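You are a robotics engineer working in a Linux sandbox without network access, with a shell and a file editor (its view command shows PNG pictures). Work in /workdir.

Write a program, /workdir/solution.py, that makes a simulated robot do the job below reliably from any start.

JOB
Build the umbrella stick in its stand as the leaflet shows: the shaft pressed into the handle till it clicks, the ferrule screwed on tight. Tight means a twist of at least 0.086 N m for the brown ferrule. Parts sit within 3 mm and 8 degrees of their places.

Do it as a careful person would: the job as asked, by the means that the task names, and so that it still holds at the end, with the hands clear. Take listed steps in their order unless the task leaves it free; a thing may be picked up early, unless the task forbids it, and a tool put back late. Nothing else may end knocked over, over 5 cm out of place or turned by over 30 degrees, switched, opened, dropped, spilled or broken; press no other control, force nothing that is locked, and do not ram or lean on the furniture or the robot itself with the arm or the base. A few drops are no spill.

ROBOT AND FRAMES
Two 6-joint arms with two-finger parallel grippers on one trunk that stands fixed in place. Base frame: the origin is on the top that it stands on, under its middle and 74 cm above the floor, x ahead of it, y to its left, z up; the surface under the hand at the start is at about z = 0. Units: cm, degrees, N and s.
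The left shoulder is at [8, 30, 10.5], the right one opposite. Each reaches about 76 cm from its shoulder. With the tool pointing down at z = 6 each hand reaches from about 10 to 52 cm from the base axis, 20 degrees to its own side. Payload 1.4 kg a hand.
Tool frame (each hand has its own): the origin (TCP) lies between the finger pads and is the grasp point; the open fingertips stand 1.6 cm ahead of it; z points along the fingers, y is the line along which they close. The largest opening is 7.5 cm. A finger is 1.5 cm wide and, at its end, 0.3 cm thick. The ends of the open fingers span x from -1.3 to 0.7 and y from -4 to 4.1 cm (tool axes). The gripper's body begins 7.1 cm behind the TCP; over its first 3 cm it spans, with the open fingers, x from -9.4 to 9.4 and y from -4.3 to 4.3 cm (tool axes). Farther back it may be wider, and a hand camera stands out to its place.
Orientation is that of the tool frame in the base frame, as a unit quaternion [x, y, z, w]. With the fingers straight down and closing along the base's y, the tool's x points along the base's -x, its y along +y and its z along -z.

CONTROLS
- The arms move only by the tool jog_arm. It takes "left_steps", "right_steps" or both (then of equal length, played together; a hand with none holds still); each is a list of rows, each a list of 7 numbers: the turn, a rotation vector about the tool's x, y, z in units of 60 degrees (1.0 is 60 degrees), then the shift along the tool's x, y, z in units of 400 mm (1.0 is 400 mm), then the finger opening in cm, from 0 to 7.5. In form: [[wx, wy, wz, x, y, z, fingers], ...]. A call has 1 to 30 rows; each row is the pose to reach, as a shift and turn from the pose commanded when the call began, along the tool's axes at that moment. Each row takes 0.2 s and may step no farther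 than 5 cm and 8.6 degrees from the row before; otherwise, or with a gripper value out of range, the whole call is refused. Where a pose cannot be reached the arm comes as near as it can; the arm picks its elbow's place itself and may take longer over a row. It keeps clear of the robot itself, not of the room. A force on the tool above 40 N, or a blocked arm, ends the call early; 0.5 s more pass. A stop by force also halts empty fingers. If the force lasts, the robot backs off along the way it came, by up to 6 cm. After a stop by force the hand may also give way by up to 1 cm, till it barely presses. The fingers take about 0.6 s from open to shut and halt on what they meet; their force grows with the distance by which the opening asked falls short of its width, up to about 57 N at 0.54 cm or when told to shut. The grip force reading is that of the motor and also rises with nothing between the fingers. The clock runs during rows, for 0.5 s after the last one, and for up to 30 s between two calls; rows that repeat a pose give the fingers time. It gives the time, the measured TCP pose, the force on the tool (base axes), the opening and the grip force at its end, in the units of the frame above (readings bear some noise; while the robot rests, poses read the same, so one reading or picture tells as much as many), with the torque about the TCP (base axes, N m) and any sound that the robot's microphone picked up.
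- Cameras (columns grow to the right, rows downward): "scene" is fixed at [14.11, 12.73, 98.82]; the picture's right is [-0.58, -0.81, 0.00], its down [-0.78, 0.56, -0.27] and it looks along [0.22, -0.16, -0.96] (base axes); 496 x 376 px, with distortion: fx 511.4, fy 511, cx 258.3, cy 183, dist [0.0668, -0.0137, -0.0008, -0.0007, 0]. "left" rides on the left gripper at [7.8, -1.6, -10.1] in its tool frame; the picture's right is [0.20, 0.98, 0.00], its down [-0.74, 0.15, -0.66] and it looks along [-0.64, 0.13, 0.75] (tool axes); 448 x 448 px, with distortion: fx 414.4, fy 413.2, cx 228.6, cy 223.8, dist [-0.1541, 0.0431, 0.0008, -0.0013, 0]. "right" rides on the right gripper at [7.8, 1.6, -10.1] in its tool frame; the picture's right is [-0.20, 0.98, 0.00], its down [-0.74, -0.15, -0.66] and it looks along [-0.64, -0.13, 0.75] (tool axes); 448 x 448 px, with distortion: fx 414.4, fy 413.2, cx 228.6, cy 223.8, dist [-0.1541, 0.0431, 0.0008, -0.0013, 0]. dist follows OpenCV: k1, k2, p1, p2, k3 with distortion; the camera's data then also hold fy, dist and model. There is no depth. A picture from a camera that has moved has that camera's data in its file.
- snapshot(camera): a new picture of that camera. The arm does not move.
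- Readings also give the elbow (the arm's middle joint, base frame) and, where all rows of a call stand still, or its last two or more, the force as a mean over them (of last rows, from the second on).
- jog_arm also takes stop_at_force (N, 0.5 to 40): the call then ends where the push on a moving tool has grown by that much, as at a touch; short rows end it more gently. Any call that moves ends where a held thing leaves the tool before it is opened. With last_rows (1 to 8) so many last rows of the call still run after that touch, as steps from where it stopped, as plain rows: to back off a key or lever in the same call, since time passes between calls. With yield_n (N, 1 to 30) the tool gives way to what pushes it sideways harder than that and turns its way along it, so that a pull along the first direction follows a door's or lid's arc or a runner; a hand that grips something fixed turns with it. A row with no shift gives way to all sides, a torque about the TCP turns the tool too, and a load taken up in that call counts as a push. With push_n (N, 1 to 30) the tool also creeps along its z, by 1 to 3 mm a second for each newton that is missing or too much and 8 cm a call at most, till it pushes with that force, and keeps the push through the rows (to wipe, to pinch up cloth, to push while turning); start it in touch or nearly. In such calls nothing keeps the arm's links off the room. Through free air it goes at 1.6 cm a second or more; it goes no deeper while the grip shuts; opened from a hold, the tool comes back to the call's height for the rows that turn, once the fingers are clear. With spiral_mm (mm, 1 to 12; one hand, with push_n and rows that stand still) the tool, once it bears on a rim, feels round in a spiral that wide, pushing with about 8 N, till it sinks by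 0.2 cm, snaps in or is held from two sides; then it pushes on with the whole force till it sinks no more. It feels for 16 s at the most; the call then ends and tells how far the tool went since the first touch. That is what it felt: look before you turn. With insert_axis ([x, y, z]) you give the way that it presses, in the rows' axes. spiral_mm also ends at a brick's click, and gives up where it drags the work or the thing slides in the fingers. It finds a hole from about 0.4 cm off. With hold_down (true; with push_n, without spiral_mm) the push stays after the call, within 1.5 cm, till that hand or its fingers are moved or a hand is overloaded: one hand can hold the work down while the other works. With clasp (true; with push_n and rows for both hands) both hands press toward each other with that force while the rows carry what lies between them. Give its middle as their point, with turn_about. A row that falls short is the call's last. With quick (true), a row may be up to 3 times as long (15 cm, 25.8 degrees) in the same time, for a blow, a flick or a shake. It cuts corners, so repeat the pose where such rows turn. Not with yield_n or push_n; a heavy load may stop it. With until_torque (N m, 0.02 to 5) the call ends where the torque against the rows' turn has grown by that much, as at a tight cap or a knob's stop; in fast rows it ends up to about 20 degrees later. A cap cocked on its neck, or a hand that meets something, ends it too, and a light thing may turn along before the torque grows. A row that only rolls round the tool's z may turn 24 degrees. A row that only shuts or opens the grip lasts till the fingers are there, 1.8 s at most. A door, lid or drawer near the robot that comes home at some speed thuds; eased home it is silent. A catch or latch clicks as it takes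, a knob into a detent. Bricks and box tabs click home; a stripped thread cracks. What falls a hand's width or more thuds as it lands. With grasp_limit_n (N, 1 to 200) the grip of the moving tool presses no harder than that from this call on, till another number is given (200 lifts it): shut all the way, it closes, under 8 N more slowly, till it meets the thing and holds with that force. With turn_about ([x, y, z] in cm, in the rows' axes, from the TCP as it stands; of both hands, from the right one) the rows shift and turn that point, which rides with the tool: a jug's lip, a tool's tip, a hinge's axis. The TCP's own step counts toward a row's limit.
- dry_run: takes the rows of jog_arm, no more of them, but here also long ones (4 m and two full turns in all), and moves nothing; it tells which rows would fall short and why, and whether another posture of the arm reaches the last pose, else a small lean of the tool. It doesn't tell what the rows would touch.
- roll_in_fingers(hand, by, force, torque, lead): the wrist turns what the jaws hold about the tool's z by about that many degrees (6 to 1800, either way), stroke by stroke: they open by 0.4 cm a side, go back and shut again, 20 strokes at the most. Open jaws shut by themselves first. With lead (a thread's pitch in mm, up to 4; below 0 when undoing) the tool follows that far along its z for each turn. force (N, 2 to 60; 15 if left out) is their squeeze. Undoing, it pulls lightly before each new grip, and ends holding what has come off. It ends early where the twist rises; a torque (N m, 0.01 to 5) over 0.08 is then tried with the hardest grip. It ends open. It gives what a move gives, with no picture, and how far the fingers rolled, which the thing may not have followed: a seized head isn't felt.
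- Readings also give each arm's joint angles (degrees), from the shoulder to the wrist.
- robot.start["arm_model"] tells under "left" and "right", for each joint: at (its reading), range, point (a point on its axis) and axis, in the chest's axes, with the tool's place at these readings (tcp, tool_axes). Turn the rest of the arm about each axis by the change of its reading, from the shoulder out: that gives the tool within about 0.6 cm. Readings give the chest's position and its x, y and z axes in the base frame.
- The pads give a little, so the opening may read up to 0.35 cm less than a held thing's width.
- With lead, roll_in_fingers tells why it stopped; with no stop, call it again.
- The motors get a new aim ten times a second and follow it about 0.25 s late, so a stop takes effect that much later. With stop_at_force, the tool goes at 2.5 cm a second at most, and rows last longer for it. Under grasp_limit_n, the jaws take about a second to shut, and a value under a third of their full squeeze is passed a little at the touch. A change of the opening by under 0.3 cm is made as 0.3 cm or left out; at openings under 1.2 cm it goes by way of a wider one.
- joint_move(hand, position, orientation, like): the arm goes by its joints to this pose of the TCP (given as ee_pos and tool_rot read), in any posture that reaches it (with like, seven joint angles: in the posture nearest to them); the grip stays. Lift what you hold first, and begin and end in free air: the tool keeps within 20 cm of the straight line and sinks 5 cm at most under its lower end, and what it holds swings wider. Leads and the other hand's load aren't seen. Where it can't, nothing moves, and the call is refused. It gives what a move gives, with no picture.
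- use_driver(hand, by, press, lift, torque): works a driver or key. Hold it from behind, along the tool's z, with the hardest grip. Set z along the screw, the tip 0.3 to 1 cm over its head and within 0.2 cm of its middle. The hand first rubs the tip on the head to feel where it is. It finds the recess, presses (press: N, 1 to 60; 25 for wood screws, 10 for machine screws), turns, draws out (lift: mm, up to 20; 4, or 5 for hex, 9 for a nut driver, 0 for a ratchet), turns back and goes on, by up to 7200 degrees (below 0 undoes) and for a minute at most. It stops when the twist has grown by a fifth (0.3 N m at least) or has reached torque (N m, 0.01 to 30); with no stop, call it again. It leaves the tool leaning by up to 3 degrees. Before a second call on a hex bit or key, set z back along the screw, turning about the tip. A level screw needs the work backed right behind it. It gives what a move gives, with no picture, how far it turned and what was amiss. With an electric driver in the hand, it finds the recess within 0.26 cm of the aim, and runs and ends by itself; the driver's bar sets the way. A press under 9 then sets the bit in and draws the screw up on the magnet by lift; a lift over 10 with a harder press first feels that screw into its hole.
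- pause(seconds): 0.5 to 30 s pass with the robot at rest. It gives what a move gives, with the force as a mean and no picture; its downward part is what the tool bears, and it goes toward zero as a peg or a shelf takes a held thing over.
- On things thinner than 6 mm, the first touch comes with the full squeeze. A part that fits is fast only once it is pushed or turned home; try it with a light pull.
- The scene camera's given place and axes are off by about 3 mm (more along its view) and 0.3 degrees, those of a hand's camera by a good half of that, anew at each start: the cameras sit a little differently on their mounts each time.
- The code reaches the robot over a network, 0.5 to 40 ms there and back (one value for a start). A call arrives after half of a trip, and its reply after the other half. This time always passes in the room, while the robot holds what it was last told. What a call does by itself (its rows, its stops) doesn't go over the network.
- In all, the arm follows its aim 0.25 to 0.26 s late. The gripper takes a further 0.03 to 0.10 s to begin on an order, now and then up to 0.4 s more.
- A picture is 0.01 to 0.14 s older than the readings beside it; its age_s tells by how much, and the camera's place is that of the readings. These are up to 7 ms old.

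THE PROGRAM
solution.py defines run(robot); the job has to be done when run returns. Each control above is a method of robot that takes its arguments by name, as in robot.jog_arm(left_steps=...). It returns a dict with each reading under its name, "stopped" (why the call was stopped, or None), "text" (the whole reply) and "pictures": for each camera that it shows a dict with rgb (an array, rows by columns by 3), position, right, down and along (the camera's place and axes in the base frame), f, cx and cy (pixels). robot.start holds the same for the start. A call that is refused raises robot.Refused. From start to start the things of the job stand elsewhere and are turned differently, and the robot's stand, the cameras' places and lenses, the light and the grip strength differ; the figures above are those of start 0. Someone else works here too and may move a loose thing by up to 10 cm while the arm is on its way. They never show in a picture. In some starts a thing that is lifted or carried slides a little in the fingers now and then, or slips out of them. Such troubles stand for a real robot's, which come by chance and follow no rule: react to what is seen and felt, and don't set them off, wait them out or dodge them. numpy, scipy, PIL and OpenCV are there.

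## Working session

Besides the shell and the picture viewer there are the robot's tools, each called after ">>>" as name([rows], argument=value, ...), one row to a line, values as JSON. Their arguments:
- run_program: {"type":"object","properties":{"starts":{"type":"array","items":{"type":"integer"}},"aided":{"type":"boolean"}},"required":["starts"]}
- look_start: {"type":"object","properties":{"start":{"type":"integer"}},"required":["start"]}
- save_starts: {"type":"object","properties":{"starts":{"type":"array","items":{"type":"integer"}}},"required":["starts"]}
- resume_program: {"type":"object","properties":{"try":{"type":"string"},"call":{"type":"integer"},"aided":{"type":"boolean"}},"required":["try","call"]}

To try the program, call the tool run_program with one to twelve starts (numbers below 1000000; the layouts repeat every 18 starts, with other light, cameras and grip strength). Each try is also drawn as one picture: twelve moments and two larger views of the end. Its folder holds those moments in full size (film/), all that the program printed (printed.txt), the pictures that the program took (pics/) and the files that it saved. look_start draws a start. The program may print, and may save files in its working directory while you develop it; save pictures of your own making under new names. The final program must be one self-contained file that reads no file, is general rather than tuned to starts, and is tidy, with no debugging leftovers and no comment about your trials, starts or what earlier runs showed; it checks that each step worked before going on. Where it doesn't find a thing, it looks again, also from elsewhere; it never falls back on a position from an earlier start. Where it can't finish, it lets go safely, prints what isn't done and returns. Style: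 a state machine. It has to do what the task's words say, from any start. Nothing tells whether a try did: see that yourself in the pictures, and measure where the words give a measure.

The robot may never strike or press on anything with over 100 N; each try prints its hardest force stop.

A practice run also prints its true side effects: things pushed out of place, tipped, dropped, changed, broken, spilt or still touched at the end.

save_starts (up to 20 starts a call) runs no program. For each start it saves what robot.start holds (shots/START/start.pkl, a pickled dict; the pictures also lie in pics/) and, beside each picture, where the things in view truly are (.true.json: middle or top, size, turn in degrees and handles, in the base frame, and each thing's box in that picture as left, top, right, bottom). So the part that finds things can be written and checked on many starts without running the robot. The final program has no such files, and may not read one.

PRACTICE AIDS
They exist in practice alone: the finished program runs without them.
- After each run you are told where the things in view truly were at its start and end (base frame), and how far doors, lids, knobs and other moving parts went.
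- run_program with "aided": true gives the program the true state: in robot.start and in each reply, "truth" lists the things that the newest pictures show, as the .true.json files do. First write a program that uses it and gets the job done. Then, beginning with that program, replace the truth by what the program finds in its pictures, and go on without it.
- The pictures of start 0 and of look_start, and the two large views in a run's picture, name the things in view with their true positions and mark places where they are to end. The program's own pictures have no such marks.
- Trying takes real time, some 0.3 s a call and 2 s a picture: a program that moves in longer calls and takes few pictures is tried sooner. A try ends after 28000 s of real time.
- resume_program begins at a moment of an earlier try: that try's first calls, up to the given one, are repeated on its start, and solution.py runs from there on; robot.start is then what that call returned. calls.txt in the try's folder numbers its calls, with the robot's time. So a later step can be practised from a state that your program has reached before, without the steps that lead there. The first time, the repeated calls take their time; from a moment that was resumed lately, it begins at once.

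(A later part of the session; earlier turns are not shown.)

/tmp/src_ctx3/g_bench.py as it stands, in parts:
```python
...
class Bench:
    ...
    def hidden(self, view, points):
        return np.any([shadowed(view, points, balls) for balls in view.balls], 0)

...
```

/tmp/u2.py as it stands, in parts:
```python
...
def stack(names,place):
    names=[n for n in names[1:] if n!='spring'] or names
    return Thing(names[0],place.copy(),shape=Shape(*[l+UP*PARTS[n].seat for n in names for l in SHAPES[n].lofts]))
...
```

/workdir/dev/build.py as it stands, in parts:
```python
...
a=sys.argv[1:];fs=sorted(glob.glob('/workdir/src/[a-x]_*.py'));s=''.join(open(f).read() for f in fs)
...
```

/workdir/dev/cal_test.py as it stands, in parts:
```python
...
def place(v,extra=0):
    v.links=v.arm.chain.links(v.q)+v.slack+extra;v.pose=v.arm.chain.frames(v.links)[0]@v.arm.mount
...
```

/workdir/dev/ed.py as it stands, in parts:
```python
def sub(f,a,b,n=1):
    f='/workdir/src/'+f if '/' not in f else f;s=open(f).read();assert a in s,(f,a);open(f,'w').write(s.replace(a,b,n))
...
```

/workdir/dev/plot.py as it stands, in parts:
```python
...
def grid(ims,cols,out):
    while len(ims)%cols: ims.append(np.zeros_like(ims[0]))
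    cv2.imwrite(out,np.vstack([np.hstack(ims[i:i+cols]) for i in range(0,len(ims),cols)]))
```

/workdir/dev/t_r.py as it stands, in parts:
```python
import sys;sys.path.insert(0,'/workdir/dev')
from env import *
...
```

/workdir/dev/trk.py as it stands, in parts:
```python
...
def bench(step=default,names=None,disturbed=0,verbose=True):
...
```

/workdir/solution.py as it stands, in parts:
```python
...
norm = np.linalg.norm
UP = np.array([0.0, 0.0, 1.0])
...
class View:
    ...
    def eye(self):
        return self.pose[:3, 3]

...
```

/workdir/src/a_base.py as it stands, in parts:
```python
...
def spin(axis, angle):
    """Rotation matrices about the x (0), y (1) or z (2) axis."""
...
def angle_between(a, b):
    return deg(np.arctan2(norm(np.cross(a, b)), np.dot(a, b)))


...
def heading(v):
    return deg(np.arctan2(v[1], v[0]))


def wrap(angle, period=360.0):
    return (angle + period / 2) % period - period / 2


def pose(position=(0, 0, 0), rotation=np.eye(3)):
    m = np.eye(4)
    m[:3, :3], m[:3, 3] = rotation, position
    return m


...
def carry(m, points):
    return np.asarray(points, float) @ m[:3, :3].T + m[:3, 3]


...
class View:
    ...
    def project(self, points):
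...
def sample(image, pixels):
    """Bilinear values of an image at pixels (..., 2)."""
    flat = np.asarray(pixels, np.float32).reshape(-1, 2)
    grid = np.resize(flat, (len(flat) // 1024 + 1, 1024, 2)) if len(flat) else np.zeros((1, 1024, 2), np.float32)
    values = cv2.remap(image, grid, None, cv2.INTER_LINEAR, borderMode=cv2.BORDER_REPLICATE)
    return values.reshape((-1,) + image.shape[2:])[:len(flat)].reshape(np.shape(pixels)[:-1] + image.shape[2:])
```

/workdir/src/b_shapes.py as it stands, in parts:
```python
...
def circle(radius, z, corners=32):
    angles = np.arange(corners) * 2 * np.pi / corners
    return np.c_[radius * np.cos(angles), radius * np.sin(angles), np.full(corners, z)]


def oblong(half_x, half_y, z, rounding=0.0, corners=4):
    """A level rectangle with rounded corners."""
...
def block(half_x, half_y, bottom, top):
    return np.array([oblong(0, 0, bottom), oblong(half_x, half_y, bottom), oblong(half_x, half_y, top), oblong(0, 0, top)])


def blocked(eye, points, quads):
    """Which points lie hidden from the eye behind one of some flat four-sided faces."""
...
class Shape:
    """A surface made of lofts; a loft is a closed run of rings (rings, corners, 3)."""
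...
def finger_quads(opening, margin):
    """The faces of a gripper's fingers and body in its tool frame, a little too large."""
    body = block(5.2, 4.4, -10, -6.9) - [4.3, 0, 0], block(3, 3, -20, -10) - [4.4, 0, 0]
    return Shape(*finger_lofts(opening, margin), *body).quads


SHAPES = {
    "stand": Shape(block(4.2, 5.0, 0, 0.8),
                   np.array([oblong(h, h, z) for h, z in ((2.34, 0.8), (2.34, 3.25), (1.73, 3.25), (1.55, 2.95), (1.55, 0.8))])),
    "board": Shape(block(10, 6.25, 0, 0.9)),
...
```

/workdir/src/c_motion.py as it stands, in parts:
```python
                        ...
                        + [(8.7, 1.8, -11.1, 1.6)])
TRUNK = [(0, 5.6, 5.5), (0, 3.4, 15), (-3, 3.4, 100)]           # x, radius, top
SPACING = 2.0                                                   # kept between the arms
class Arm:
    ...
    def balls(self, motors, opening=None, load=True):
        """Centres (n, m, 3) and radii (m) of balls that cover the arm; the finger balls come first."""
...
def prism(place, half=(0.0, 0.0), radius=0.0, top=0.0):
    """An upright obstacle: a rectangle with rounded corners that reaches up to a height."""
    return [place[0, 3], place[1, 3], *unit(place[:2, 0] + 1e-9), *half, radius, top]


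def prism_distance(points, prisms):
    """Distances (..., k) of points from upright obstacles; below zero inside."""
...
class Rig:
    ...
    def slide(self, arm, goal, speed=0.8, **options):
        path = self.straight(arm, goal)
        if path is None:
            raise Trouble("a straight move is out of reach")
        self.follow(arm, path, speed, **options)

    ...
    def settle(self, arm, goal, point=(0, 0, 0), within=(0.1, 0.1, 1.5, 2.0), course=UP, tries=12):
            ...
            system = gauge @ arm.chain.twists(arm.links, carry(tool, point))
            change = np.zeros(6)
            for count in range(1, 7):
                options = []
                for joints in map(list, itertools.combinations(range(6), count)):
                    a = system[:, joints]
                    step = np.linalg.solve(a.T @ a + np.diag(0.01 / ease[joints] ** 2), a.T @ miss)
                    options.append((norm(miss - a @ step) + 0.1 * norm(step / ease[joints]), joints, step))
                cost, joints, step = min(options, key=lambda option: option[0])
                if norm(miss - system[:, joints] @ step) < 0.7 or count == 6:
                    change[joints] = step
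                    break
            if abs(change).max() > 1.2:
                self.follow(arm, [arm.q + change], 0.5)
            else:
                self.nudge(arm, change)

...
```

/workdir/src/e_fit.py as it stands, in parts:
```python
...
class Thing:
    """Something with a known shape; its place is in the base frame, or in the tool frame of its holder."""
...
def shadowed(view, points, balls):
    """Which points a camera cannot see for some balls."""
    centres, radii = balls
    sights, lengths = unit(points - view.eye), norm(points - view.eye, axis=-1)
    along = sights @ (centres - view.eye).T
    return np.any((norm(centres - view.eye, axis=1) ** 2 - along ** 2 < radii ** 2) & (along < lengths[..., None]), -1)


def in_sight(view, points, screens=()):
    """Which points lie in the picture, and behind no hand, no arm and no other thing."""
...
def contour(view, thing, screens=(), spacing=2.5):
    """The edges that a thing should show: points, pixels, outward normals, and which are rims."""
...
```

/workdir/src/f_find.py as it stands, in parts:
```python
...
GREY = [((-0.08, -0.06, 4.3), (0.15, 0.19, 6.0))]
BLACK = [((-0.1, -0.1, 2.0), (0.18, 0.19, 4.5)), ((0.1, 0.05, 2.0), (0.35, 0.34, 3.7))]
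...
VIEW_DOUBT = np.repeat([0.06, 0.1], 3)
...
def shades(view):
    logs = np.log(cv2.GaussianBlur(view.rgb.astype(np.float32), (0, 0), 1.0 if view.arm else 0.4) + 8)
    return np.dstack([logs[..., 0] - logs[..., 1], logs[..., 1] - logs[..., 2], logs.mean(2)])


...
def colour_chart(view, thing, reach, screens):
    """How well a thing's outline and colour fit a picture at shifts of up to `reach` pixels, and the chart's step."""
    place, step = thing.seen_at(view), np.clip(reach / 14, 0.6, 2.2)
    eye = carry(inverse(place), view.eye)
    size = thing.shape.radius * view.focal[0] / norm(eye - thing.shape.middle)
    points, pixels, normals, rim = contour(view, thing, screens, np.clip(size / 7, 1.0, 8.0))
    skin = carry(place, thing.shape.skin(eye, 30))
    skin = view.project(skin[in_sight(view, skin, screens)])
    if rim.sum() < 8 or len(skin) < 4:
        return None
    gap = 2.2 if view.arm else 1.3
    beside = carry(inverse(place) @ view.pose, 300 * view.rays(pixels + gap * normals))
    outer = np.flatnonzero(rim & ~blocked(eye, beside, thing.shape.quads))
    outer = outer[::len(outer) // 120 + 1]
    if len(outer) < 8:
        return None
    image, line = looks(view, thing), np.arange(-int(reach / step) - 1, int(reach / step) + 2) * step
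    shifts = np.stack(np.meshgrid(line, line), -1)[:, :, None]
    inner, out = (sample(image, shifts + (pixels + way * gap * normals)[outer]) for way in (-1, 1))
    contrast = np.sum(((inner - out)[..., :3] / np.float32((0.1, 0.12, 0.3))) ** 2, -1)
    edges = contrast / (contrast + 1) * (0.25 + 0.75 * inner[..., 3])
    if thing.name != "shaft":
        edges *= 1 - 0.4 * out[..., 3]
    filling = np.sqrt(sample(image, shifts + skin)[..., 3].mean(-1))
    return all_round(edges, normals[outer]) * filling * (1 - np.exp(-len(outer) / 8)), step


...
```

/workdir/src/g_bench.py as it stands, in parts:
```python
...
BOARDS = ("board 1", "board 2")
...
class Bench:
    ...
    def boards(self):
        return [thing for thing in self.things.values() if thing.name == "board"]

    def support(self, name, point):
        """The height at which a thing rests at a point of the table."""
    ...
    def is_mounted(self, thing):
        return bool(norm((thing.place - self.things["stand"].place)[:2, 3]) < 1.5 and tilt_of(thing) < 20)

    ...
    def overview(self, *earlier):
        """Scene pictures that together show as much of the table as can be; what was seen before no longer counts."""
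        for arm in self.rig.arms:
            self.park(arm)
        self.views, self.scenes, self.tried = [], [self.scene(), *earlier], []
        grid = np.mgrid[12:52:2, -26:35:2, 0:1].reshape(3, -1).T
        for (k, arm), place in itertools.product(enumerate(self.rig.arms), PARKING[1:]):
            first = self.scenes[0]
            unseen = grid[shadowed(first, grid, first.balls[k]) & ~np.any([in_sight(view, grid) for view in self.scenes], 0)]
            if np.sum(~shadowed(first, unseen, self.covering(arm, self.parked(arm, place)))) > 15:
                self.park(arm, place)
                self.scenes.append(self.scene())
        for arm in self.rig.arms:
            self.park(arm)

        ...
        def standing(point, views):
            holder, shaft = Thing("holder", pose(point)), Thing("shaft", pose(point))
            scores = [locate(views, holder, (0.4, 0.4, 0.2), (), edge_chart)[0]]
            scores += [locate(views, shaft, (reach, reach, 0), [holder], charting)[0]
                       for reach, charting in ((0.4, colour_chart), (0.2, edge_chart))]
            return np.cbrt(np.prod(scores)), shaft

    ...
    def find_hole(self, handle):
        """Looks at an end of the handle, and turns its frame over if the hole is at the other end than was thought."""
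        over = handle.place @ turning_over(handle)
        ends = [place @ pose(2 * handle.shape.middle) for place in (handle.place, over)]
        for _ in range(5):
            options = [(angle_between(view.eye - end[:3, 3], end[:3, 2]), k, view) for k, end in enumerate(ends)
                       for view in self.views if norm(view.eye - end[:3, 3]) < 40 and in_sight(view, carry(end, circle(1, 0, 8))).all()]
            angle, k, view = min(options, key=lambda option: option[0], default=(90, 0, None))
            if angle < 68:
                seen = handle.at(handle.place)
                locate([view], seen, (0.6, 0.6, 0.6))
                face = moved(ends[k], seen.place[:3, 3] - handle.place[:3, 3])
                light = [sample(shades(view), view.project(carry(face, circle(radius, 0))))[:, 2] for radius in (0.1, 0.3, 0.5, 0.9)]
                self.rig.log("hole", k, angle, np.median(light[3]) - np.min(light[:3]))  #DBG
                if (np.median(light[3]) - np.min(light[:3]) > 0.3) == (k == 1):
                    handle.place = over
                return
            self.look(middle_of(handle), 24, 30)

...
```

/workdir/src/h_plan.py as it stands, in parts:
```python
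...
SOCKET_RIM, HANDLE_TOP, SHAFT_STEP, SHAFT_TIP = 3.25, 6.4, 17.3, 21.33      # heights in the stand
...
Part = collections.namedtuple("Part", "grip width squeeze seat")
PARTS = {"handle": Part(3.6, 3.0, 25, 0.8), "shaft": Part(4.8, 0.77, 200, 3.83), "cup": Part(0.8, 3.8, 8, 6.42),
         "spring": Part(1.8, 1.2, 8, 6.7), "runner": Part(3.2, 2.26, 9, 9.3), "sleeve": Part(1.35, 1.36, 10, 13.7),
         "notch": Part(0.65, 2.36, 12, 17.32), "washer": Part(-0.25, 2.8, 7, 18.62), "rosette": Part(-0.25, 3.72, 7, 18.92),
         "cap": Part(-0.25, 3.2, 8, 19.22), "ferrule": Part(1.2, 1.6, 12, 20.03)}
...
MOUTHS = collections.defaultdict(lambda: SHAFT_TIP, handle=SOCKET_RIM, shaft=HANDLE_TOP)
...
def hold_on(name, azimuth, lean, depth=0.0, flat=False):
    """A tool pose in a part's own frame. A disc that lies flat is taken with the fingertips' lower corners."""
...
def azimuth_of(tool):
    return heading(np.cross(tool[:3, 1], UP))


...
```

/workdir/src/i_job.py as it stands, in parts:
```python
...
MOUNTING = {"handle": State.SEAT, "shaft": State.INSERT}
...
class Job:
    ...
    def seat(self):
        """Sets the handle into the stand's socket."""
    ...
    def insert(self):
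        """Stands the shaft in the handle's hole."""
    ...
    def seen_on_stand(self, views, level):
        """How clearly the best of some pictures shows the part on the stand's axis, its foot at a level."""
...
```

```bash
cd /workdir && cat src/d_calib.py src/e_fit.py
```

```text
# --------------------------------------------------------------------------- self-calibration

def match_views(views):
    """Pairs of rays that show the same spot, for each pair of views."""
    sift, found = cv2.SIFT_create(900, contrastThreshold=0.02, enable_precise_upscale=True), []
    for view in views:
        mask = np.full((view.height, view.width), 255, np.uint8)
        for quad in view.project(carry(view.tools[view.arm.hand], finger_quads(OPEN, 0.5)[:40])):
            cv2.fillConvexPoly(mask, quad.astype(np.int32), 0)
        mask[-view.height // 6:] = 0
        spots, marks = sift.detectAndCompute(cv2.cvtColor(view.rgb, cv2.COLOR_RGB2GRAY), mask)
        found.append((view.rays([spot.pt for spot in spots]), marks) if len(spots) > 20 else None)
    pairs = []
    for i, j in itertools.combinations(range(len(views)), 2):
        if found[i] is None or found[j] is None or norm(views[i].eye - views[j].eye) < 3:
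            continue
        best = np.array([(a.queryIdx, a.trainIdx) for a, b in cv2.BFMatcher().knnMatch(found[i][1], found[j][1], k=2)
                         if a.distance < 0.7 * b.distance
                         and norm(found[i][0][a.queryIdx] - found[j][0][a.trainIdx]) > 0.01])
        best = best[np.bincount(best[:, 1])[best[:, 1]] == 1] if len(best) else best
        if len(best) >= 15:
            a, b = found[i][0][best[:, 0]], found[j][0][best[:, 1]]
            good = cv2.findEssentialMat(a[:, :2] / a[:, 2:], b[:, :2] / b[:, 2:], np.eye(3), cv2.RANSAC, 0.999, 0.0025)[1]
            if good is not None and good.sum() >= 12:
                pairs.append((i, j, a[good[:, 0] > 0], b[good[:, 0] > 0]))
    return pairs


def adjust_arms(arms, views, pairs):
    """Finds the joint offsets and camera mounts with which all matched rays meet. Returns the spots."""
    doubt = np.r_[np.tile(np.repeat([4.0, 0.17], 6), 2), np.tile(0.5 * PLAY + 0.01, len(views))]
    x = np.zeros(len(doubt))
    for step in range(16):
        for k, arm in enumerate(arms):
            own = x[12 * k:]
            arm.chain.offset, arm.mount = own[:6].copy(), moved(arm.nominal_mount, own[6:9], turn(own[9:12]))
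        effects = np.zeros((len(views), 6, len(x)))
        for i, view in enumerate(views):
            k, jitter, chain = 12 * arms.index(view.arm), slice(24 + 6 * i, 30 + 6 * i), view.arm.chain
            links = chain.links(view.motors) + view.slack + x[jitter]
            tool = chain.frames(links)[0]
            view.pose, view.tools[view.arm.hand] = tool @ view.arm.mount, tool
            effects[i, :, k:k + 6] = effects[i, :, jitter] = chain.twists(links, view.eye)
            effects[i, :3, k + 6:k + 9] = effects[i, 3:, k + 9:k + 12] = tool[:3, :3]
        normal, slope, spots = np.diag(doubt ** -2.0), x / doubt ** 2, []
        for i, j, a, b in pairs:
            a, b, base = a @ views[i].pose[:3, :3].T, b @ views[j].pose[:3, :3].T, views[j].eye - views[i].eye
            across, turn_a, turn_b = np.cross(a, b), np.cross(a, np.cross(b, base)), np.cross(b, np.cross(base, a))
            scale = views[i].focal[0] / np.sqrt((turn_a ** 2 + turn_b ** 2).sum(1))
            miss = across @ base * scale
            weight = 1 / (1 + (miss / max(0.5, 40 * 0.6 ** step)) ** 2)
            rows = np.c_[-across, rad(turn_a), across, rad(turn_b)] * scale[:, None]
            effect = np.vstack([effects[i], effects[j]])
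            normal += effect.T @ (rows.T @ (rows * weight[:, None])) @ effect
            slope += effect.T @ (rows.T @ (miss * weight))
            depth = (np.cross(base, b) * across).sum(1) / (across ** 2).sum(1)
            spots.append((views[i].eye + a * depth[:, None])[(abs(miss) < 0.5) & (norm(across, axis=1) > 0.15)])
        x -= np.linalg.solve(normal, slope)
    return np.vstack(spots)


def level_arms(arms, views, fixtures):
    """Tilts and lifts both arms' footing so that their cameras see the stand and the boards lie on the table."""
    seen, shift = [], np.zeros(3)
    for fixture in fixtures:
        expected, fixture.place = fixture.place[:3, 3], moved(fixture.place, shift)
        locate(views, fixture, (3.5, 3.5, 1.5) if not seen else (2, 2, 1.5))
        good = locate(views, fixture, (0.6, 0.6, 0.6))[1]
        shift = shift if seen else fixture.place[:3, 3] - expected
        if len(good) >= 2:
            fit(good, {fixture: [0.5, 0.5, 0.5, 1.5, 1.5, 3]}, spreads=(5, 4, 3, 2, 1.4, 1))
            seen.append(carry(fixture.place, oblong(*fixture.shape.points[:, :2].max(0), 0)))
    if not seen:
        raise Trouble("the hand cameras saw neither the stand nor a board")
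    middle = np.vstack(seen).mean(0)
    normal = np.linalg.svd(np.vstack(seen) - middle)[2][2]
    change = moved(np.eye(4), -UP * middle[2], swing(normal * np.sign(normal[2]), UP), middle)
    for arm in arms:
        arm.chain.base, arm.chain.footing = carry(change, arm.chain.base), change[:3, :3] @ arm.chain.footing
    for view in views:
        view.pose, view.tools = change @ view.pose, {hand: change @ tool for hand, tool in view.tools.items()}
    for fixture in fixtures:
        place = change @ fixture.place
        fixture.place = pose(place[:3, 3] * [1, 1, 0], spin(2, heading(place[:3, 0])))
    return change


def find_leaflet(spots, random):
    """The frame of the leaflet's face (z toward the robot, x to the right from just beyond its left edge), or None."""
    spots = spots[(spots[:, 2] > 3) & (spots[:, 0] > 42) & (spots[:, 0] < 80)]
    if len(spots) < 100:
        return None
    trios = spots[random.integers(len(spots), size=(150, 3))]
    normals = unit(np.cross(trios[:, 1] - trios[:, 0], trios[:, 2] - trios[:, 0]))
    near = (abs(spots @ normals.T - np.sum(trios[:, 0] * normals, 1)) < 0.4) & (norm(normals, axis=1) > 0.5)
    face = spots[near[:, near.sum(0).argmax()]]
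    normal = np.linalg.svd(face - face.mean(0), full_matrices=False)[2][2]
    normal *= -np.sign(normal[0])
    level = unit(np.cross(UP, normal))
    left = np.percentile((face - face.mean(0)) @ level, 0.3) - 5
    return pose(face.mean(0) + level * left, np.c_[level, np.cross(normal, level), normal])


# ------------------------------------------------------------------- fitting shapes to pictures

class Thing:
    """Something with a known shape; its place is in the base frame, or in the tool frame of its holder."""

    def __init__(self, name, place, holder=None, shape=None):
        self.name, self.shape = name, shape or SHAPES[name]
        self.place, self.holder = place, holder

    def at(self, place):
        return Thing(self.name, place, self.holder, self.shape)

    def frame(self, view):
        return view.tools[self.holder.hand] if self.holder else np.eye(4)

    def seen_at(self, view):
        return self.frame(view) @ self.place


@functools.lru_cache(6)
def gradients(view):
    """A picture's slopes to the right and downward, and how large they are from grain alone."""
    smooth = cv2.GaussianBlur((view.rgb / np.float32(128)) ** 1.4, (0, 0), 0.7)
    gain = 2.5 / (cv2.GaussianBlur(smooth.mean(2), (0, 0), 6)[..., None] + 0.04) ** 0.6
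    dx, dy = cv2.Scharr(smooth, -1, 1, 0) * gain, cv2.Scharr(smooth, -1, 0, 1) * gain
    return dx, dy, max(float(np.percentile(norm(dx[::2, ::2], axis=2), 45)), 0.6)


def ribbing(view, thing):
    """How much each pixel of a hand picture looks like the turns of a coil about a thing's axis, from 0 to 1."""
    foot, top = view.project(carry(thing.seen_at(view), [0 * UP, UP]))
    size, length = (view.width, view.height), int(np.clip(0.4 * norm(top - foot), 4, 20)) // 2 * 2 + 1
    level = cv2.getRotationMatrix2D(tuple(foot), heading(top - foot), 1.0)
    grey = np.log(cv2.GaussianBlur(view.rgb.astype(np.float32).mean(2), (0, 0), 0.7) + 30)
    slope = cv2.Sobel(cv2.warpAffine(grey, level, size, borderMode=cv2.BORDER_REPLICATE), -1, 1, 0) / 8
    rises, falls = (cv2.dilate(np.maximum(way * slope, 0), np.ones((1, length))) for way in (1, -1))
    ribs = cv2.erode(np.minimum(rises, falls), np.ones((1, length - 2))) ** 2
    ribs /= ribs + max(0.012 ** 2, 9 * np.percentile(slope ** 2, 60))
    return cv2.warpAffine(ribs, level, size, flags=cv2.WARP_INVERSE_MAP | cv2.INTER_LINEAR)


def shadowed(view, points, balls):
    """Which points a camera cannot see for some balls."""
    centres, radii = balls
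    sights, lengths = unit(points - view.eye), norm(points - view.eye, axis=-1)
    along = sights @ (centres - view.eye).T
    return np.any((norm(centres - view.eye, axis=1) ** 2 - along ** 2 < radii ** 2) & (along < lengths[..., None]), -1)


def in_sight(view, points, screens=()):
    """Which points lie in the picture, and behind no hand, no arm and no other thing."""
    quads = [carry(view.tools[hand], finger_quads(round(opening, 1), 0.1 if view.arm and view.arm.hand == hand else 0.18))
             for hand, opening in view.openings.items()]
    quads += [carry(thing.seen_at(view), thing.shape.quads) for thing in screens]
    hidden = [blocked(view.eye, points, np.concatenate(quads))] + [shadowed(view, points, balls) for balls in view.balls]
    return view.inside(view.project(points)) & ~np.any(hidden, 0)


def contour(view, thing, screens=(), spacing=2.5):
    """The edges that a thing should show: points, pixels, outward normals, and which are rims."""
    place = thing.seen_at(view)
    eye = carry(inverse(place), view.eye)
    points, tangents, outward, rim = thing.shape.outline(eye, spacing * norm(eye - thing.shape.middle) / view.focal[0])
    points, tangents, outward = carry(place, points), tangents @ place[:3, :3].T, outward @ place[:3, :3].T
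    pixels = view.project(points)
    normals = unit(view.project(points + 0.01 * tangents) - pixels)[:, ::-1] * [1, -1]
    normals *= np.where(np.sum(normals * (view.project(points + 0.01 * outward) - pixels), 1) < 0, -1, 1)[:, None]
    seen = in_sight(view, points, screens)
    return points[seen], pixels[seen], normals[seen], rim[seen]


def edge_peaks(view, thing, pixels, normals, reach):
    """Offsets and strengths (n, k) of the edges that the picture has along each normal of a thing."""
    offsets = np.arange(-reach, reach + 0.1, 0.5)
    along = normals[:, None, None, ::-1] * [1, -1] * np.array([-1.3, 0, 1.3])[:, None]
    spots = pixels[:, None, None] + normals[:, None, None] * offsets[:, None, None] + along
    *slopes, grain = gradients(view)
    if thing.name == "spring" and thing.holder:
        ribs = cv2.GaussianBlur(ribbing(view, thing), (0, 0), 1.0)
        slopes, grain = [cv2.Scharr(ribs, -1, *way)[..., None] for way in ((1, 0), (0, 1))], 1.0
    dx, dy = (sample(slope, spots).mean(2) for slope in slopes)
    across = norm(dx * normals[:, None, :1] + dy * normals[:, None, 1:], axis=2)
    lengthwise = norm(dy * normals[:, None, :1] - dx * normals[:, None, 1:], axis=2)
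    before, here, after = across[:, :-2], across[:, 1:-1], across[:, 2:]
    finer = 0.25 * (after - before) / np.maximum(2 * here - before - after, 1e-6)
    clean = np.maximum(here - 0.8 * lengthwise[:, 1:-1] - grain, 0)
    return offsets[1:-1] + np.clip(finer, -0.3, 0.3), (here > before) * (here >= after) * clean / (clean + 4 * grain)


def fit(views, doubts, screens=(), spreads=(3.0, 2.0, 1.4, 1.0, 0.8), keep=True):
    """Moves things and cameras until the things' edges lie on those in the pictures.

    `doubts` gives, for each thing and view, how far it may shift along and turn about each axis.
    Returns for each thing and view the share of its edges that were found, and their number.
    """
    things = [item for item in doubts if isinstance(item, Thing)]
    items = things + list(views)
    doubt = np.concatenate([np.broadcast_to(doubts.get(item, 1e-4), 6) for item in items])
    total, support = np.zeros(len(doubt)), {}
    before = [(view.pose, dict(view.tools)) for view in views]
    for spread in spreads:
        rows, offsets, strengths = [], [], []
        for (j, view), (i, thing) in itertools.product(enumerate(views, len(things)), enumerate(things)):
            others = [other for other in (*things, *screens) if other is not thing]
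            points, pixels, normals, rim = contour(view, thing, others)
            support[thing, view] = 0.0, len(points)
            if len(points) < 6:
                continue
            offset, strength = edge_peaks(view, thing, pixels, normals, 2 * spread + 1.5)
            pull = np.stack([np.sum((view.project(points + 0.01 * e) - pixels) * normals, 1) / 0.01 for e in np.eye(3)], 1)
            row, axes = np.zeros((len(points), len(doubt))), thing.frame(view)[:3, :3]
            arms = points - carry(thing.seen_at(view), thing.shape.middle)
            row[:, 6 * i:6 * i + 6] = np.c_[pull @ axes, rad(np.cross(arms, pull)) @ axes]
            if thing.holder is None or thing.holder is not view.arm:
                row[:, 6 * j:6 * j + 6] = -np.c_[pull, rad(np.cross(points - view.eye, pull))]
            rows.append(row), offsets.append(offset), strengths.append(strength)
            support[thing, view] = np.mean(np.max(strength * (abs(offset) < 1.3), 1)[rim]) if rim.any() else 0.0, len(points)
        if not rows:
            break
        rows, offsets, strengths = map(np.concatenate, (rows, offsets, strengths))
        step = np.zeros(len(doubt))
        for _ in range(5):
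            weights = strengths ** 2 * np.exp(-0.5 * ((offsets - (rows @ step)[:, None]) / spread) ** 2)
            sums = weights.sum(1) + 1e-9
            weighted = rows * (sums / (sums + 0.15))[:, None]
            step = np.linalg.solve(weighted.T @ rows + np.diag(doubt ** -2.0),
                                   weighted.T @ ((weights * offsets).sum(1) / sums) - total / doubt ** 2)
        total += step
        for item, change in zip(items, step.reshape(-1, 6)):
            if isinstance(item, Thing):
                item.place = moved(item.place, change[:3], turn(change[3:]), carry(item.place, item.shape.middle))
            else:
                item.correct(change)
    if not keep:
        for view, old in zip(views, before):
            view.pose, view.tools = old
    return support
```

```bash
cd /workdir && awk 'length>120 && !/#DBG/ {print FILENAME":"FNR": "$0}' src/[a-x]_*.py
```

```text
src/b_shapes.py:31:     return np.array([oblong(0, 0, bottom), oblong(half_x, half_y, bottom), oblong(half_x, half_y, top), oblong(0, 0, top)])
src/b_shapes.py:114:                    np.array([oblong(h, h, z) for h, z in ((2.34, 0.8), (2.34, 3.25), (1.73, 3.25), (1.55, 2.95), (1.55, 0.8))])),
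src/b_shapes.py:121:     "cup": Shape(lathe((0.43, 0), (1.3, 0), (1.62, 0.36), (1.84, 0.68), (1.9, 0.9), (1.9, 1.8), (1.68, 1.8), (1.68, 1.0),
src/c_motion.py:89:         return np.concatenate([centres, np.stack(links, 1)], 1), np.r_[local[:, 3], 4.5, 4.5, 4.5, 6, 4.5, 4.5, 4.5, 4.5]
src/c_motion.py:339:             point += self.random.normal(size=6) * [10, 14, 14, 14, 4, 4] * self.random.uniform(0.4, 1.4) + [0, -10, 3, -3, 0, 0]
src/c_motion.py:356:         """Goes through free air to a set of motor angles, by a wider way if the robot refuses one. Returns whether it did."""
src/d_calib.py:25:             good = cv2.findEssentialMat(a[:, :2] / a[:, 2:], b[:, :2] / b[:, 2:], np.eye(3), cv2.RANSAC, 0.999, 0.0025)[1]
src/e_fit.py:54:     quads = [carry(view.tools[hand], finger_quads(round(opening, 1), 0.1 if view.arm and view.arm.hand == hand else 0.18))
src/e_fit.py:57:     hidden = [blocked(view.eye, points, np.concatenate(quads))] + [shadowed(view, points, balls) for balls in view.balls]
src/e_fit.py:112:             pull = np.stack([np.sum((view.project(points + 0.01 * e) - pixels) * normals, 1) / 0.01 for e in np.eye(3)], 1)
src/e_fit.py:119:             support[thing, view] = np.mean(np.max(strength * (abs(offset) < 1.3), 1)[rim]) if rim.any() else 0.0, len(points)
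src/f_find.py:11:            "cup": [((0.12, 0.75, 3.3), (0.42, 2.5, 5.4))], "spring": GREY, "runner": BLACK, "sleeve": GREY, "notch": BLACK,
src/f_find.py:13:            "table": [((0.22, 0.2, 3.6), (0.42, 0.44, 4.85))], "cap": GREY, "ferrule": [((0.45, 0.38, 3.0), (0.75, 0.85, 4.7))],
src/f_find.py:154:     """Slides a held rod, which can only have sunk, to where its sides end in the pictures. Returns whether that was far."""
src/f_find.py:198:     doubts = {held: [0.12, 0.05, 0.12, 0.5, turning, 1.0], target: [0.15, 0.15, 0.1, 0.4, 0.4, 1.0], views[1]: 2 * VIEW_DOUBT}
src/f_find.py:288:     """How clearly a plain rectangular plate stands out from the table on all four sides, and the plate where it does so best."""
src/f_find.py:317:         options.append((score[cell] ** 0.25, Thing(name, pose((spin(2, yaw) @ cells[cell] + middle) * [1, 1, 0], spin(2, yaw)))))
src/f_find.py:349:         results.append((np.sqrt(weight) * score * (0.3 + np.mean([share for share, _ in found.values()])), score, thing))
src/g_bench.py:9: LIKENESS = collections.defaultdict(lambda: 0.35, handle=0.25, ferrule=0.22)      # score from which a part counts as found
src/g_bench.py:126:             unseen = grid[shadowed(first, grid, first.balls[k]) & ~np.any([in_sight(view, grid) for view in self.scenes], 0)]
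src/g_bench.py:163:         views = [view for view in self.views if norm(view.eye - point) < 38 and view.eye[2] > 0.4 * norm(view.eye - point)
src/g_bench.py:194:         others = [self.things[other].place[:2, 3] for other in ("stand", *BOARDS) if other != key and other in self.things]
src/g_bench.py:231:             shift, angle = now.place[:3, 3] - before[:3, 3], wrap(heading(now.place[:3, 0]) - heading(before[:3, 0]), 180)
src/g_bench.py:279:         hints = [standing(peg, [view for view in self.views if norm(view.eye - peg) < 48] + self.scenes)[0] for peg in pegs]
src/g_bench.py:329:                        for view in self.views if norm(view.eye - end[:3, 3]) < 40 and in_sight(view, carry(end, circle(1, 0, 8))).all()]
src/g_bench.py:335:                 light = [sample(shades(view), view.project(carry(face, circle(radius, 0))))[:, 2] for radius in (0.1, 0.3, 0.5, 0.9)]
src/g_bench.py:343:         """Looks for a part wherever some pictures hint at it, and notes it if it beats a known score. Returns the score."""
src/g_bench.py:380:                 cv2.fillConvexPoly(mask, cv2.convexHull(view.project(carry(thing.place, thing.shape.points)).astype(np.int32)), 0)
src/h_plan.py:8: # In the leaflet's order: height of the fingertips on the part, its width there, the squeeze (N), the height of its seat.
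src/h_plan.py:12:          "notch": Part(0.65, 2.36, 12, 17.32), "washer": Part(-0.25, 2.8, 7, 18.62), "rosette": Part(-0.25, 3.72, 7, 18.92),
src/h_plan.py:32:     """The tool pose that sets a held part at a place, or a little higher if fingertips or camera would meet the table."""
src/h_plan.py:102:             leans = {56: 0} | {sign * lean: 1 + abs(lean - 90) / 50 for lean in (75, 90, 105, 120, 132) for sign in (1, -1)}
src/h_plan.py:124:         skip = [name] + ["holder"] * (name == "shaft") + ["stick"] * self.bench.is_mounted(thing) + ["later"] * (name == "handle")
src/h_plan.py:164:         room = np.minimum(prism_distance(grid, others).min(1), norm(grid - self.bench.things["stand"].place[:3, 3], axis=1) - 7)
src/i_job.py:5: State = enum.Enum("State", "WAKE SURVEY NEXT FIND PICK SET_ASIDE SEAT INSERT PRESS THREAD SCREW CHECK REGRIP RECOVER FINISH")
src/i_job.py:45:         """Lifts both hands straight up, clear of anything that may stand near them, and finds the stand and the boards."""
src/i_job.py:234:         return [Thing(name, stand @ pose(UP * part.seat)) for name, part in PARTS.items() if name not in self.todo or name in more]
src/i_job.py:461:         """Screws the ferrule on. The fingers are the torque limiter, and the twist is what they bear beyond free running."""
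src/i_job.py:464:         rig.slide(arm, pose(carry(self.target.place, UP * (PARTS["ferrule"].seat + 0.4))) @ hold_on("ferrule", azimuth_of(arm.tool), 40))
src/i_job.py:516:         low, high = {"handle": (1.4, SOCKET_RIM), "shaft": (4.4, HANDLE_TOP)}.get(name, (max(seat + 0.6, SHAFT_STEP), SHAFT_TIP))
src/i_job.py:517:         score, level = max((self.seen_on_stand(views + bench.views, level), level) for level in np.arange(low, high + 0.3, 0.5))
```

```bash
cd /workdir && cat > /tmp/e.py <<'E'
import sys;sys.path.insert(0,'/workdir/dev')
from ed import sub
sub('b_shapes.py','''    return np.array([oblong(0, 0, bottom), oblong(half_x, half_y, bottom), oblong(half_x, half_y, top), oblong(0, 0, top)])''',
'''    return np.array([oblong(0, 0, bottom), oblong(half_x, half_y, bottom),
                     oblong(half_x, half_y, top), oblong(0, 0, top)])''')
sub('b_shapes.py','''    "stand": Shape(block(4.2, 5.0, 0, 0.8),
                   np.array([oblong(h, h, z) for h, z in ((2.34, 0.8), (2.34, 3.25), (1.73, 3.25), (1.55, 2.95), (1.55, 0.8))])),''',
'''    "stand": Shape(block(4.2, 5.0, 0, 0.8), np.array([oblong(half, half, z) for half, z in (
        (2.34, 0.8), (2.34, 3.25), (1.73, 3.25), (1.55, 2.95), (1.55, 0.8))])),''')
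sub('b_shapes.py','''(1.9, 1.8), (1.68, 1.8), (1.68, 1.0),
                       (1.2, 0.27)''','''(1.9, 1.8), (1.68, 1.8),
                       (1.68, 1.0), (1.2, 0.27)''')
sub('c_motion.py','''        return np.concatenate([centres, np.stack(links, 1)], 1), np.r_[local[:, 3], 4.5, 4.5, 4.5, 6, 4.5, 4.5, 4.5, 4.5]''',
'''        return np.concatenate([centres, np.stack(links, 1)], 1), np.r_[local[:, 3], LINK_RADII]''')
sub('c_motion.py','''TRUNK = [''','''LINK_RADII = (4.5, 4.5, 4.5, 6, 4.5, 4.5, 4.5, 4.5)             # along the upper arm and the forearm
TRUNK = [''')
sub('c_motion.py','''            point += self.random.normal(size=6) * [10, 14, 14, 14, 4, 4] * self.random.uniform(0.4, 1.4) + [0, -10, 3, -3, 0, 0]
            point = np.clip(point, low, high)''','''            point += self.random.normal(size=6) * [10, 14, 14, 14, 4, 4] * self.random.uniform(0.4, 1.4)
            point = np.clip(point + [0, -10, 3, -3, 0, 0], low, high)''')
sub('c_motion.py','''"""Goes through free air to a set of motor angles, by a wider way if the robot refuses one. Returns whether it did."""''',
'''"""Goes through free air to some motor angles, by a wider way if one is refused. Returns whether it did."""''')
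sub('c_motion.py','cost, joints, step = min(options','_, joints, step = min(options')
sub('d_calib.py','''            good = cv2.findEssentialMat(a[:, :2] / a[:, 2:], b[:, :2] / b[:, 2:], np.eye(3), cv2.RANSAC, 0.999, 0.0025)[1]''',
'''            flat = a[:, :2] / a[:, 2:], b[:, :2] / b[:, 2:]
            good = cv2.findEssentialMat(*flat, np.eye(3), cv2.RANSAC, 0.999, 0.0025)[1]''')
sub('e_fit.py','''    quads = [carry(view.tools[hand], finger_quads(round(opening, 1), 0.1 if view.arm and view.arm.hand == hand else 0.18))
''','''    own = view.arm and view.arm.hand
    quads = [carry(view.tools[hand], finger_quads(round(opening, 1), 0.1 if hand == own else 0.18))
''')
sub('e_fit.py','''    hidden = [blocked(view.eye, points, np.concatenate(quads))] + [shadowed(view, points, balls) for balls in view.balls]
''','''    hidden = [shadowed(view, points, balls) for balls in view.balls]
    hidden.append(blocked(view.eye, points, np.concatenate(quads)))
''')
sub('e_fit.py','''            pull = np.stack([np.sum((view.project(points + 0.01 * e) - pixels) * normals, 1) / 0.01 for e in np.eye(3)], 1)
''','''            pull = np.sum((view.project(points[:, None] + 0.01 * np.eye(3)) - pixels[:, None]) * normals[:, None], 2) / 0.01
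'''.replace('            pull = np.sum((view.project(points[:, None] + 0.01 * np.eye(3)) - pixels[:, None]) * normals[:, None], 2) / 0.01\n',
'''            slopes = (view.project(points[:, None] + 0.01 * np.eye(3)) - pixels[:, None]) / 0.01
            pull = np.sum(slopes * normals[:, None], 2)
'''))
sub('e_fit.py','''            support[thing, view] = np.mean(np.max(strength * (abs(offset) < 1.3), 1)[rim]) if rim.any() else 0.0, len(points)
''','''            if rim.any():
                support[thing, view] = np.mean(np.max(strength * (abs(offset) < 1.3), 1)[rim])
''')
sub('e_fit.py','''            support[thing, view] = 0.0, len(points)
''','''            support[thing, view] = 0.0
''')
sub('e_fit.py','the share of its edges that were found, and their number.','the share of its edges that were found.')
sub('f_find.py','''        results.append((np.sqrt(weight) * score * (0.3 + np.mean([share for share, _ in found.values()])), score, thing))''',
'''        results.append((np.sqrt(weight) * score * (0.3 + np.mean(list(found.values()))), score, thing))''')
sub('f_find.py','''           "cup": [((0.12, 0.75, 3.3), (0.42, 2.5, 5.4))], "spring": GREY, "runner": BLACK, "sleeve": GREY, "notch": BLACK,
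''','''           "cup": [((0.12, 0.75, 3.3), (0.42, 2.5, 5.4))], "ferrule": [((0.45, 0.38, 3.0), (0.75, 0.85, 4.7))],
''')
sub('f_find.py','''           "table": [((0.22, 0.2, 3.6), (0.42, 0.44, 4.85))], "cap": GREY, "ferrule": [((0.45, 0.38, 3.0), (0.75, 0.85, 4.7))],
           "fingers": [((-0.1, -0.1, 2.0), (0.35, 0.34, 4.7))]}''','''           "table": [((0.22, 0.2, 3.6), (0.42, 0.44, 4.85))], "fingers": [((-0.1, -0.1, 2.0), (0.35, 0.34, 4.7))],
           "spring": GREY, "sleeve": GREY, "cap": GREY, "runner": BLACK, "notch": BLACK}''')
sub('f_find.py','''"""Slides a held rod, which can only have sunk, to where its sides end in the pictures. Returns whether that was far."""''',
'''"""Slides a held rod, which can only have sunk, to where its sides are seen to end. Returns whether it did."""''')
sub('f_find.py','''target: [0.15, 0.15, 0.1, 0.4, 0.4, 1.0], views[1]: 2 * VIEW_DOUBT}''','''target: [0.15, 0.15, 0.1, 0.4, 0.4, 1.0],
              views[1]: 2 * VIEW_DOUBT}''')
sub('f_find.py','''"""How clearly a plain rectangular plate stands out from the table on all four sides, and the plate where it does so best."""''',
'''"""A score, and a plain rectangular plate where it stands out best from the table on all four sides."""''')
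sub('f_find.py','''        options.append((score[cell] ** 0.25, Thing(name, pose((spin(2, yaw) @ cells[cell] + middle) * [1, 1, 0], spin(2, yaw)))))
''','''        place = pose((spin(2, yaw) @ cells[cell] + middle) * [1, 1, 0], spin(2, yaw))
        options.append((score[cell] ** 0.25, Thing(name, place)))
''')
sub('f_find.py','    points, pixels, normals, rim = contour(view, thing, screens, np.clip','    _, pixels, normals, rim = contour(view, thing, screens, np.clip')
sub('g_bench.py','ferrule=0.22)      # score from which a part counts as found','ferrule=0.22)      # least score of a part that is found')
sub('g_bench.py','''            first = self.scenes[0]
            unseen = grid[shadowed(first, grid, first.balls[k]) & ~np.any([in_sight(view, grid) for view in self.scenes], 0)]
''','''            first, seen = self.scenes[0], np.any([in_sight(view, grid) for view in self.scenes], 0)
            unseen = grid[shadowed(first, grid, first.balls[k]) & ~seen]
''')
sub('g_bench.py','''        views = [view for view in self.views if norm(view.eye - point) < 38 and view.eye[2] > 0.4 * norm(view.eye - point)
                 and in_sight(view, ring).all()]''','''        views = [view for view in self.views
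                 if norm(view.eye - point) < min(38, 2.5 * view.eye[2]) and in_sight(view, ring).all()]''')
sub('g_bench.py','''        others = [self.things[other].place[:2, 3] for other in ("stand", *BOARDS) if other != key and other in self.things]''',
'''        others = [thing.place[:2, 3] for other, thing in self.things.items() if other in {"stand", *BOARDS} - {key}]''')
sub('g_bench.py','''            shift, angle = now.place[:3, 3] - before[:3, 3], wrap(heading(now.place[:3, 0]) - heading(before[:3, 0]), 180)
''','''            shift = now.place[:3, 3] - before[:3, 3]
            angle = wrap(heading(now.place[:3, 0]) - heading(before[:3, 0]), 180)
''')
sub('g_bench.py','''        hints = [standing(peg, [view for view in self.views if norm(view.eye - peg) < 48] + self.scenes)[0] for peg in pegs]''',
'''        hints = [standing(peg, [view for view in self.views if norm(view.eye - peg) < 48] + self.scenes)[0]
                 for peg in pegs]''')
sub('g_bench.py','''            options = [(angle_between(view.eye - end[:3, 3], end[:3, 2]), k, view) for k, end in enumerate(ends)
                       for view in self.views if norm(view.eye - end[:3, 3]) < 40 and in_sight(view, carry(end, circle(1, 0, 8))).all()]''',
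'''            options = [(angle_between(view.eye - end[:3, 3], end[:3, 2]), k, view)
                       for k, end in enumerate(ends) for view in self.views
                       if norm(view.eye - end[:3, 3]) < 40 and in_sight(view, carry(end, circle(1, 0, 8))).all()]''')
sub('g_bench.py','''                light = [sample(shades(view), view.project(carry(face, circle(radius, 0))))[:, 2] for radius in (0.1, 0.3, 0.5, 0.9)]''',
'''                rings = carry(face, [circle(radius, 0) for radius in (0.1, 0.3, 0.5, 0.9)])
                light = sample(shades(view), view.project(rings))[..., 2]''')
sub('g_bench.py','''"""Looks for a part wherever some pictures hint at it, and notes it if it beats a known score. Returns the score."""''',
'''"""Looks for a part where some pictures hint at it, and notes it if it beats a score. Returns the better one."""''')
sub('g_bench.py','''                cv2.fillConvexPoly(mask, cv2.convexHull(view.project(carry(thing.place, thing.shape.points)).astype(np.int32)), 0)''',
'''                corners = view.project(carry(thing.place, thing.shape.points)).astype(np.int32)
                cv2.fillConvexPoly(mask, cv2.convexHull(corners), 0)''')
sub('h_plan.py',"# In the leaflet's order: height of the fingertips on the part, its width there, the squeeze (N), the height of its seat.",
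"# In the leaflet's order: the fingertips' height on the part, its width there, the squeeze (N), the height of its seat.")
sub('h_plan.py','''"notch": Part(0.65, 2.36, 12, 17.32), "washer": Part(-0.25, 2.8, 7, 18.62), "rosette": Part(-0.25, 3.72, 7, 18.92),
         "cap": Part(-0.25, 3.2, 8, 19.22), "ferrule": Part(1.2, 1.6, 12, 20.03)}''','''"notch": Part(0.65, 2.36, 12, 17.32), "washer": Part(-0.25, 2.8, 7, 18.62),
         "rosette": Part(-0.25, 3.72, 7, 18.92), "cap": Part(-0.25, 3.2, 8, 19.22),
         "ferrule": Part(1.2, 1.6, 12, 20.03)}''')
sub('h_plan.py','''"""The tool pose that sets a held part at a place, or a little higher if fingertips or camera would meet the table."""''',
'''"""The tool pose that sets a held part at a place; a little higher if fingertips or camera would meet the table."""''')
sub('h_plan.py','''            leans = {56: 0} | {sign * lean: 1 + abs(lean - 90) / 50 for lean in (75, 90, 105, 120, 132) for sign in (1, -1)}''',
'''            leans = {56: 0} | {way * lean: 1 + abs(lean - 90) / 50 for lean in (75, 90, 105, 120, 132) for way in (1, -1)}'''.replace('{56: 0} | {way * lean: 1 + abs(lean - 90) / 50 for lean in (75, 90, 105, 120, 132) for way in (1, -1)}',
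'''{way * lean: 1 + abs(lean - 90) / 50 for lean in (75, 90, 105, 120, 132) for way in (1, -1)}
            leans[56] = 0'''))
sub('h_plan.py','''        skip = [name] + ["holder"] * (name == "shaft") + ["stick"] * self.bench.is_mounted(thing) + ["later"] * (name == "handle")
''','''        skip = [name] + {"handle": ["later"], "shaft": ["holder"]}.get(name, [])
        skip += ["stick"] * self.bench.is_mounted(thing)
''')
sub('h_plan.py','''        room = np.minimum(prism_distance(grid, others).min(1), norm(grid - self.bench.things["stand"].place[:3, 3], axis=1) - 7)
        spots = []
''','''        others.append(prism(self.bench.things["stand"].place, radius=7, top=SHAFT_TIP))
        room, spots = prism_distance(grid, others).min(1), []
''')
sub('i_job.py','''State = enum.Enum("State", "WAKE SURVEY NEXT FIND PICK SET_ASIDE SEAT INSERT PRESS THREAD SCREW CHECK REGRIP RECOVER FINISH")''',
'''State = enum.Enum("State", "WAKE SURVEY NEXT FIND PICK SET_ASIDE SEAT INSERT PRESS THREAD SCREW CHECK REGRIP "
                           "RECOVER FINISH")''')
sub('i_job.py','''"""Lifts both hands straight up, clear of anything that may stand near them, and finds the stand and the boards."""''',
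'''"""Lifts both hands straight up, clear of what may stand near them, and finds the stand and the boards."""''')
sub('i_job.py','''        return [Thing(name, stand @ pose(UP * part.seat)) for name, part in PARTS.items() if name not in self.todo or name in more]''',
'''        return [Thing(name, stand @ pose(UP * part.seat))
                for name, part in PARTS.items() if name not in self.todo or name in more]''')
sub('i_job.py','''"""Screws the ferrule on. The fingers are the torque limiter, and the twist is what they bear beyond free running."""''',
'''"""Screws the ferrule on. The fingers limit the torque; the twist is what they bear beyond free running."""''')
sub('i_job.py','''        rig.slide(arm, pose(carry(self.target.place, UP * (PARTS["ferrule"].seat + 0.4))) @ hold_on("ferrule", azimuth_of(arm.tool), 40))''',
'''        foot = carry(self.target.place, UP * (PARTS["ferrule"].seat + 0.4))
        rig.slide(arm, pose(foot) @ hold_on("ferrule", azimuth_of(arm.tool), 40))''')
sub('i_job.py','''        low, high = {"handle": (1.4, SOCKET_RIM), "shaft": (4.4, HANDLE_TOP)}.get(name, (max(seat + 0.6, SHAFT_STEP), SHAFT_TIP))
        score, level = max((self.seen_on_stand(views + bench.views, level), level) for level in np.arange(low, high + 0.3, 0.5))
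''','''        lowest = seat + 0.6 if name in MOUNTING else max(seat + 0.6, SHAFT_STEP)
        score, level = max((self.seen_on_stand(views + bench.views, level), level)
                           for level in np.arange(lowest, MOUTHS[name] + 0.3, 0.5))
''')
E
python /tmp/e.py; grep -n "= fit(\|fit(.*)\[" src/*.py | cut -c1-150; python dev/build.py final; python dev/lint.py | cut -c1-200;  awk 'length>120 && !/#DBG/ {print FILENAME":"FNR": "$0}' src/[a-x]_*.py
```

```text
src/f_find.py:346:        found = fit(views, {thing: [0.3, 0.3, 0.15, tilt, tilt, 12], **cameras}, screens, keep=False)
2477 lines; longest 120 over 120: 0
['    grey = np.log(cv2.GaussianBlur(view.rgb.astype(np.float32).mean(2), (0, 0), 0.7) + 30)', '    logs = np.log(cv2.GaussianBlur(view.rgb.astype(np.float32), (0, 0), 1.0 if view.arm else 0.4) + 8)',
```

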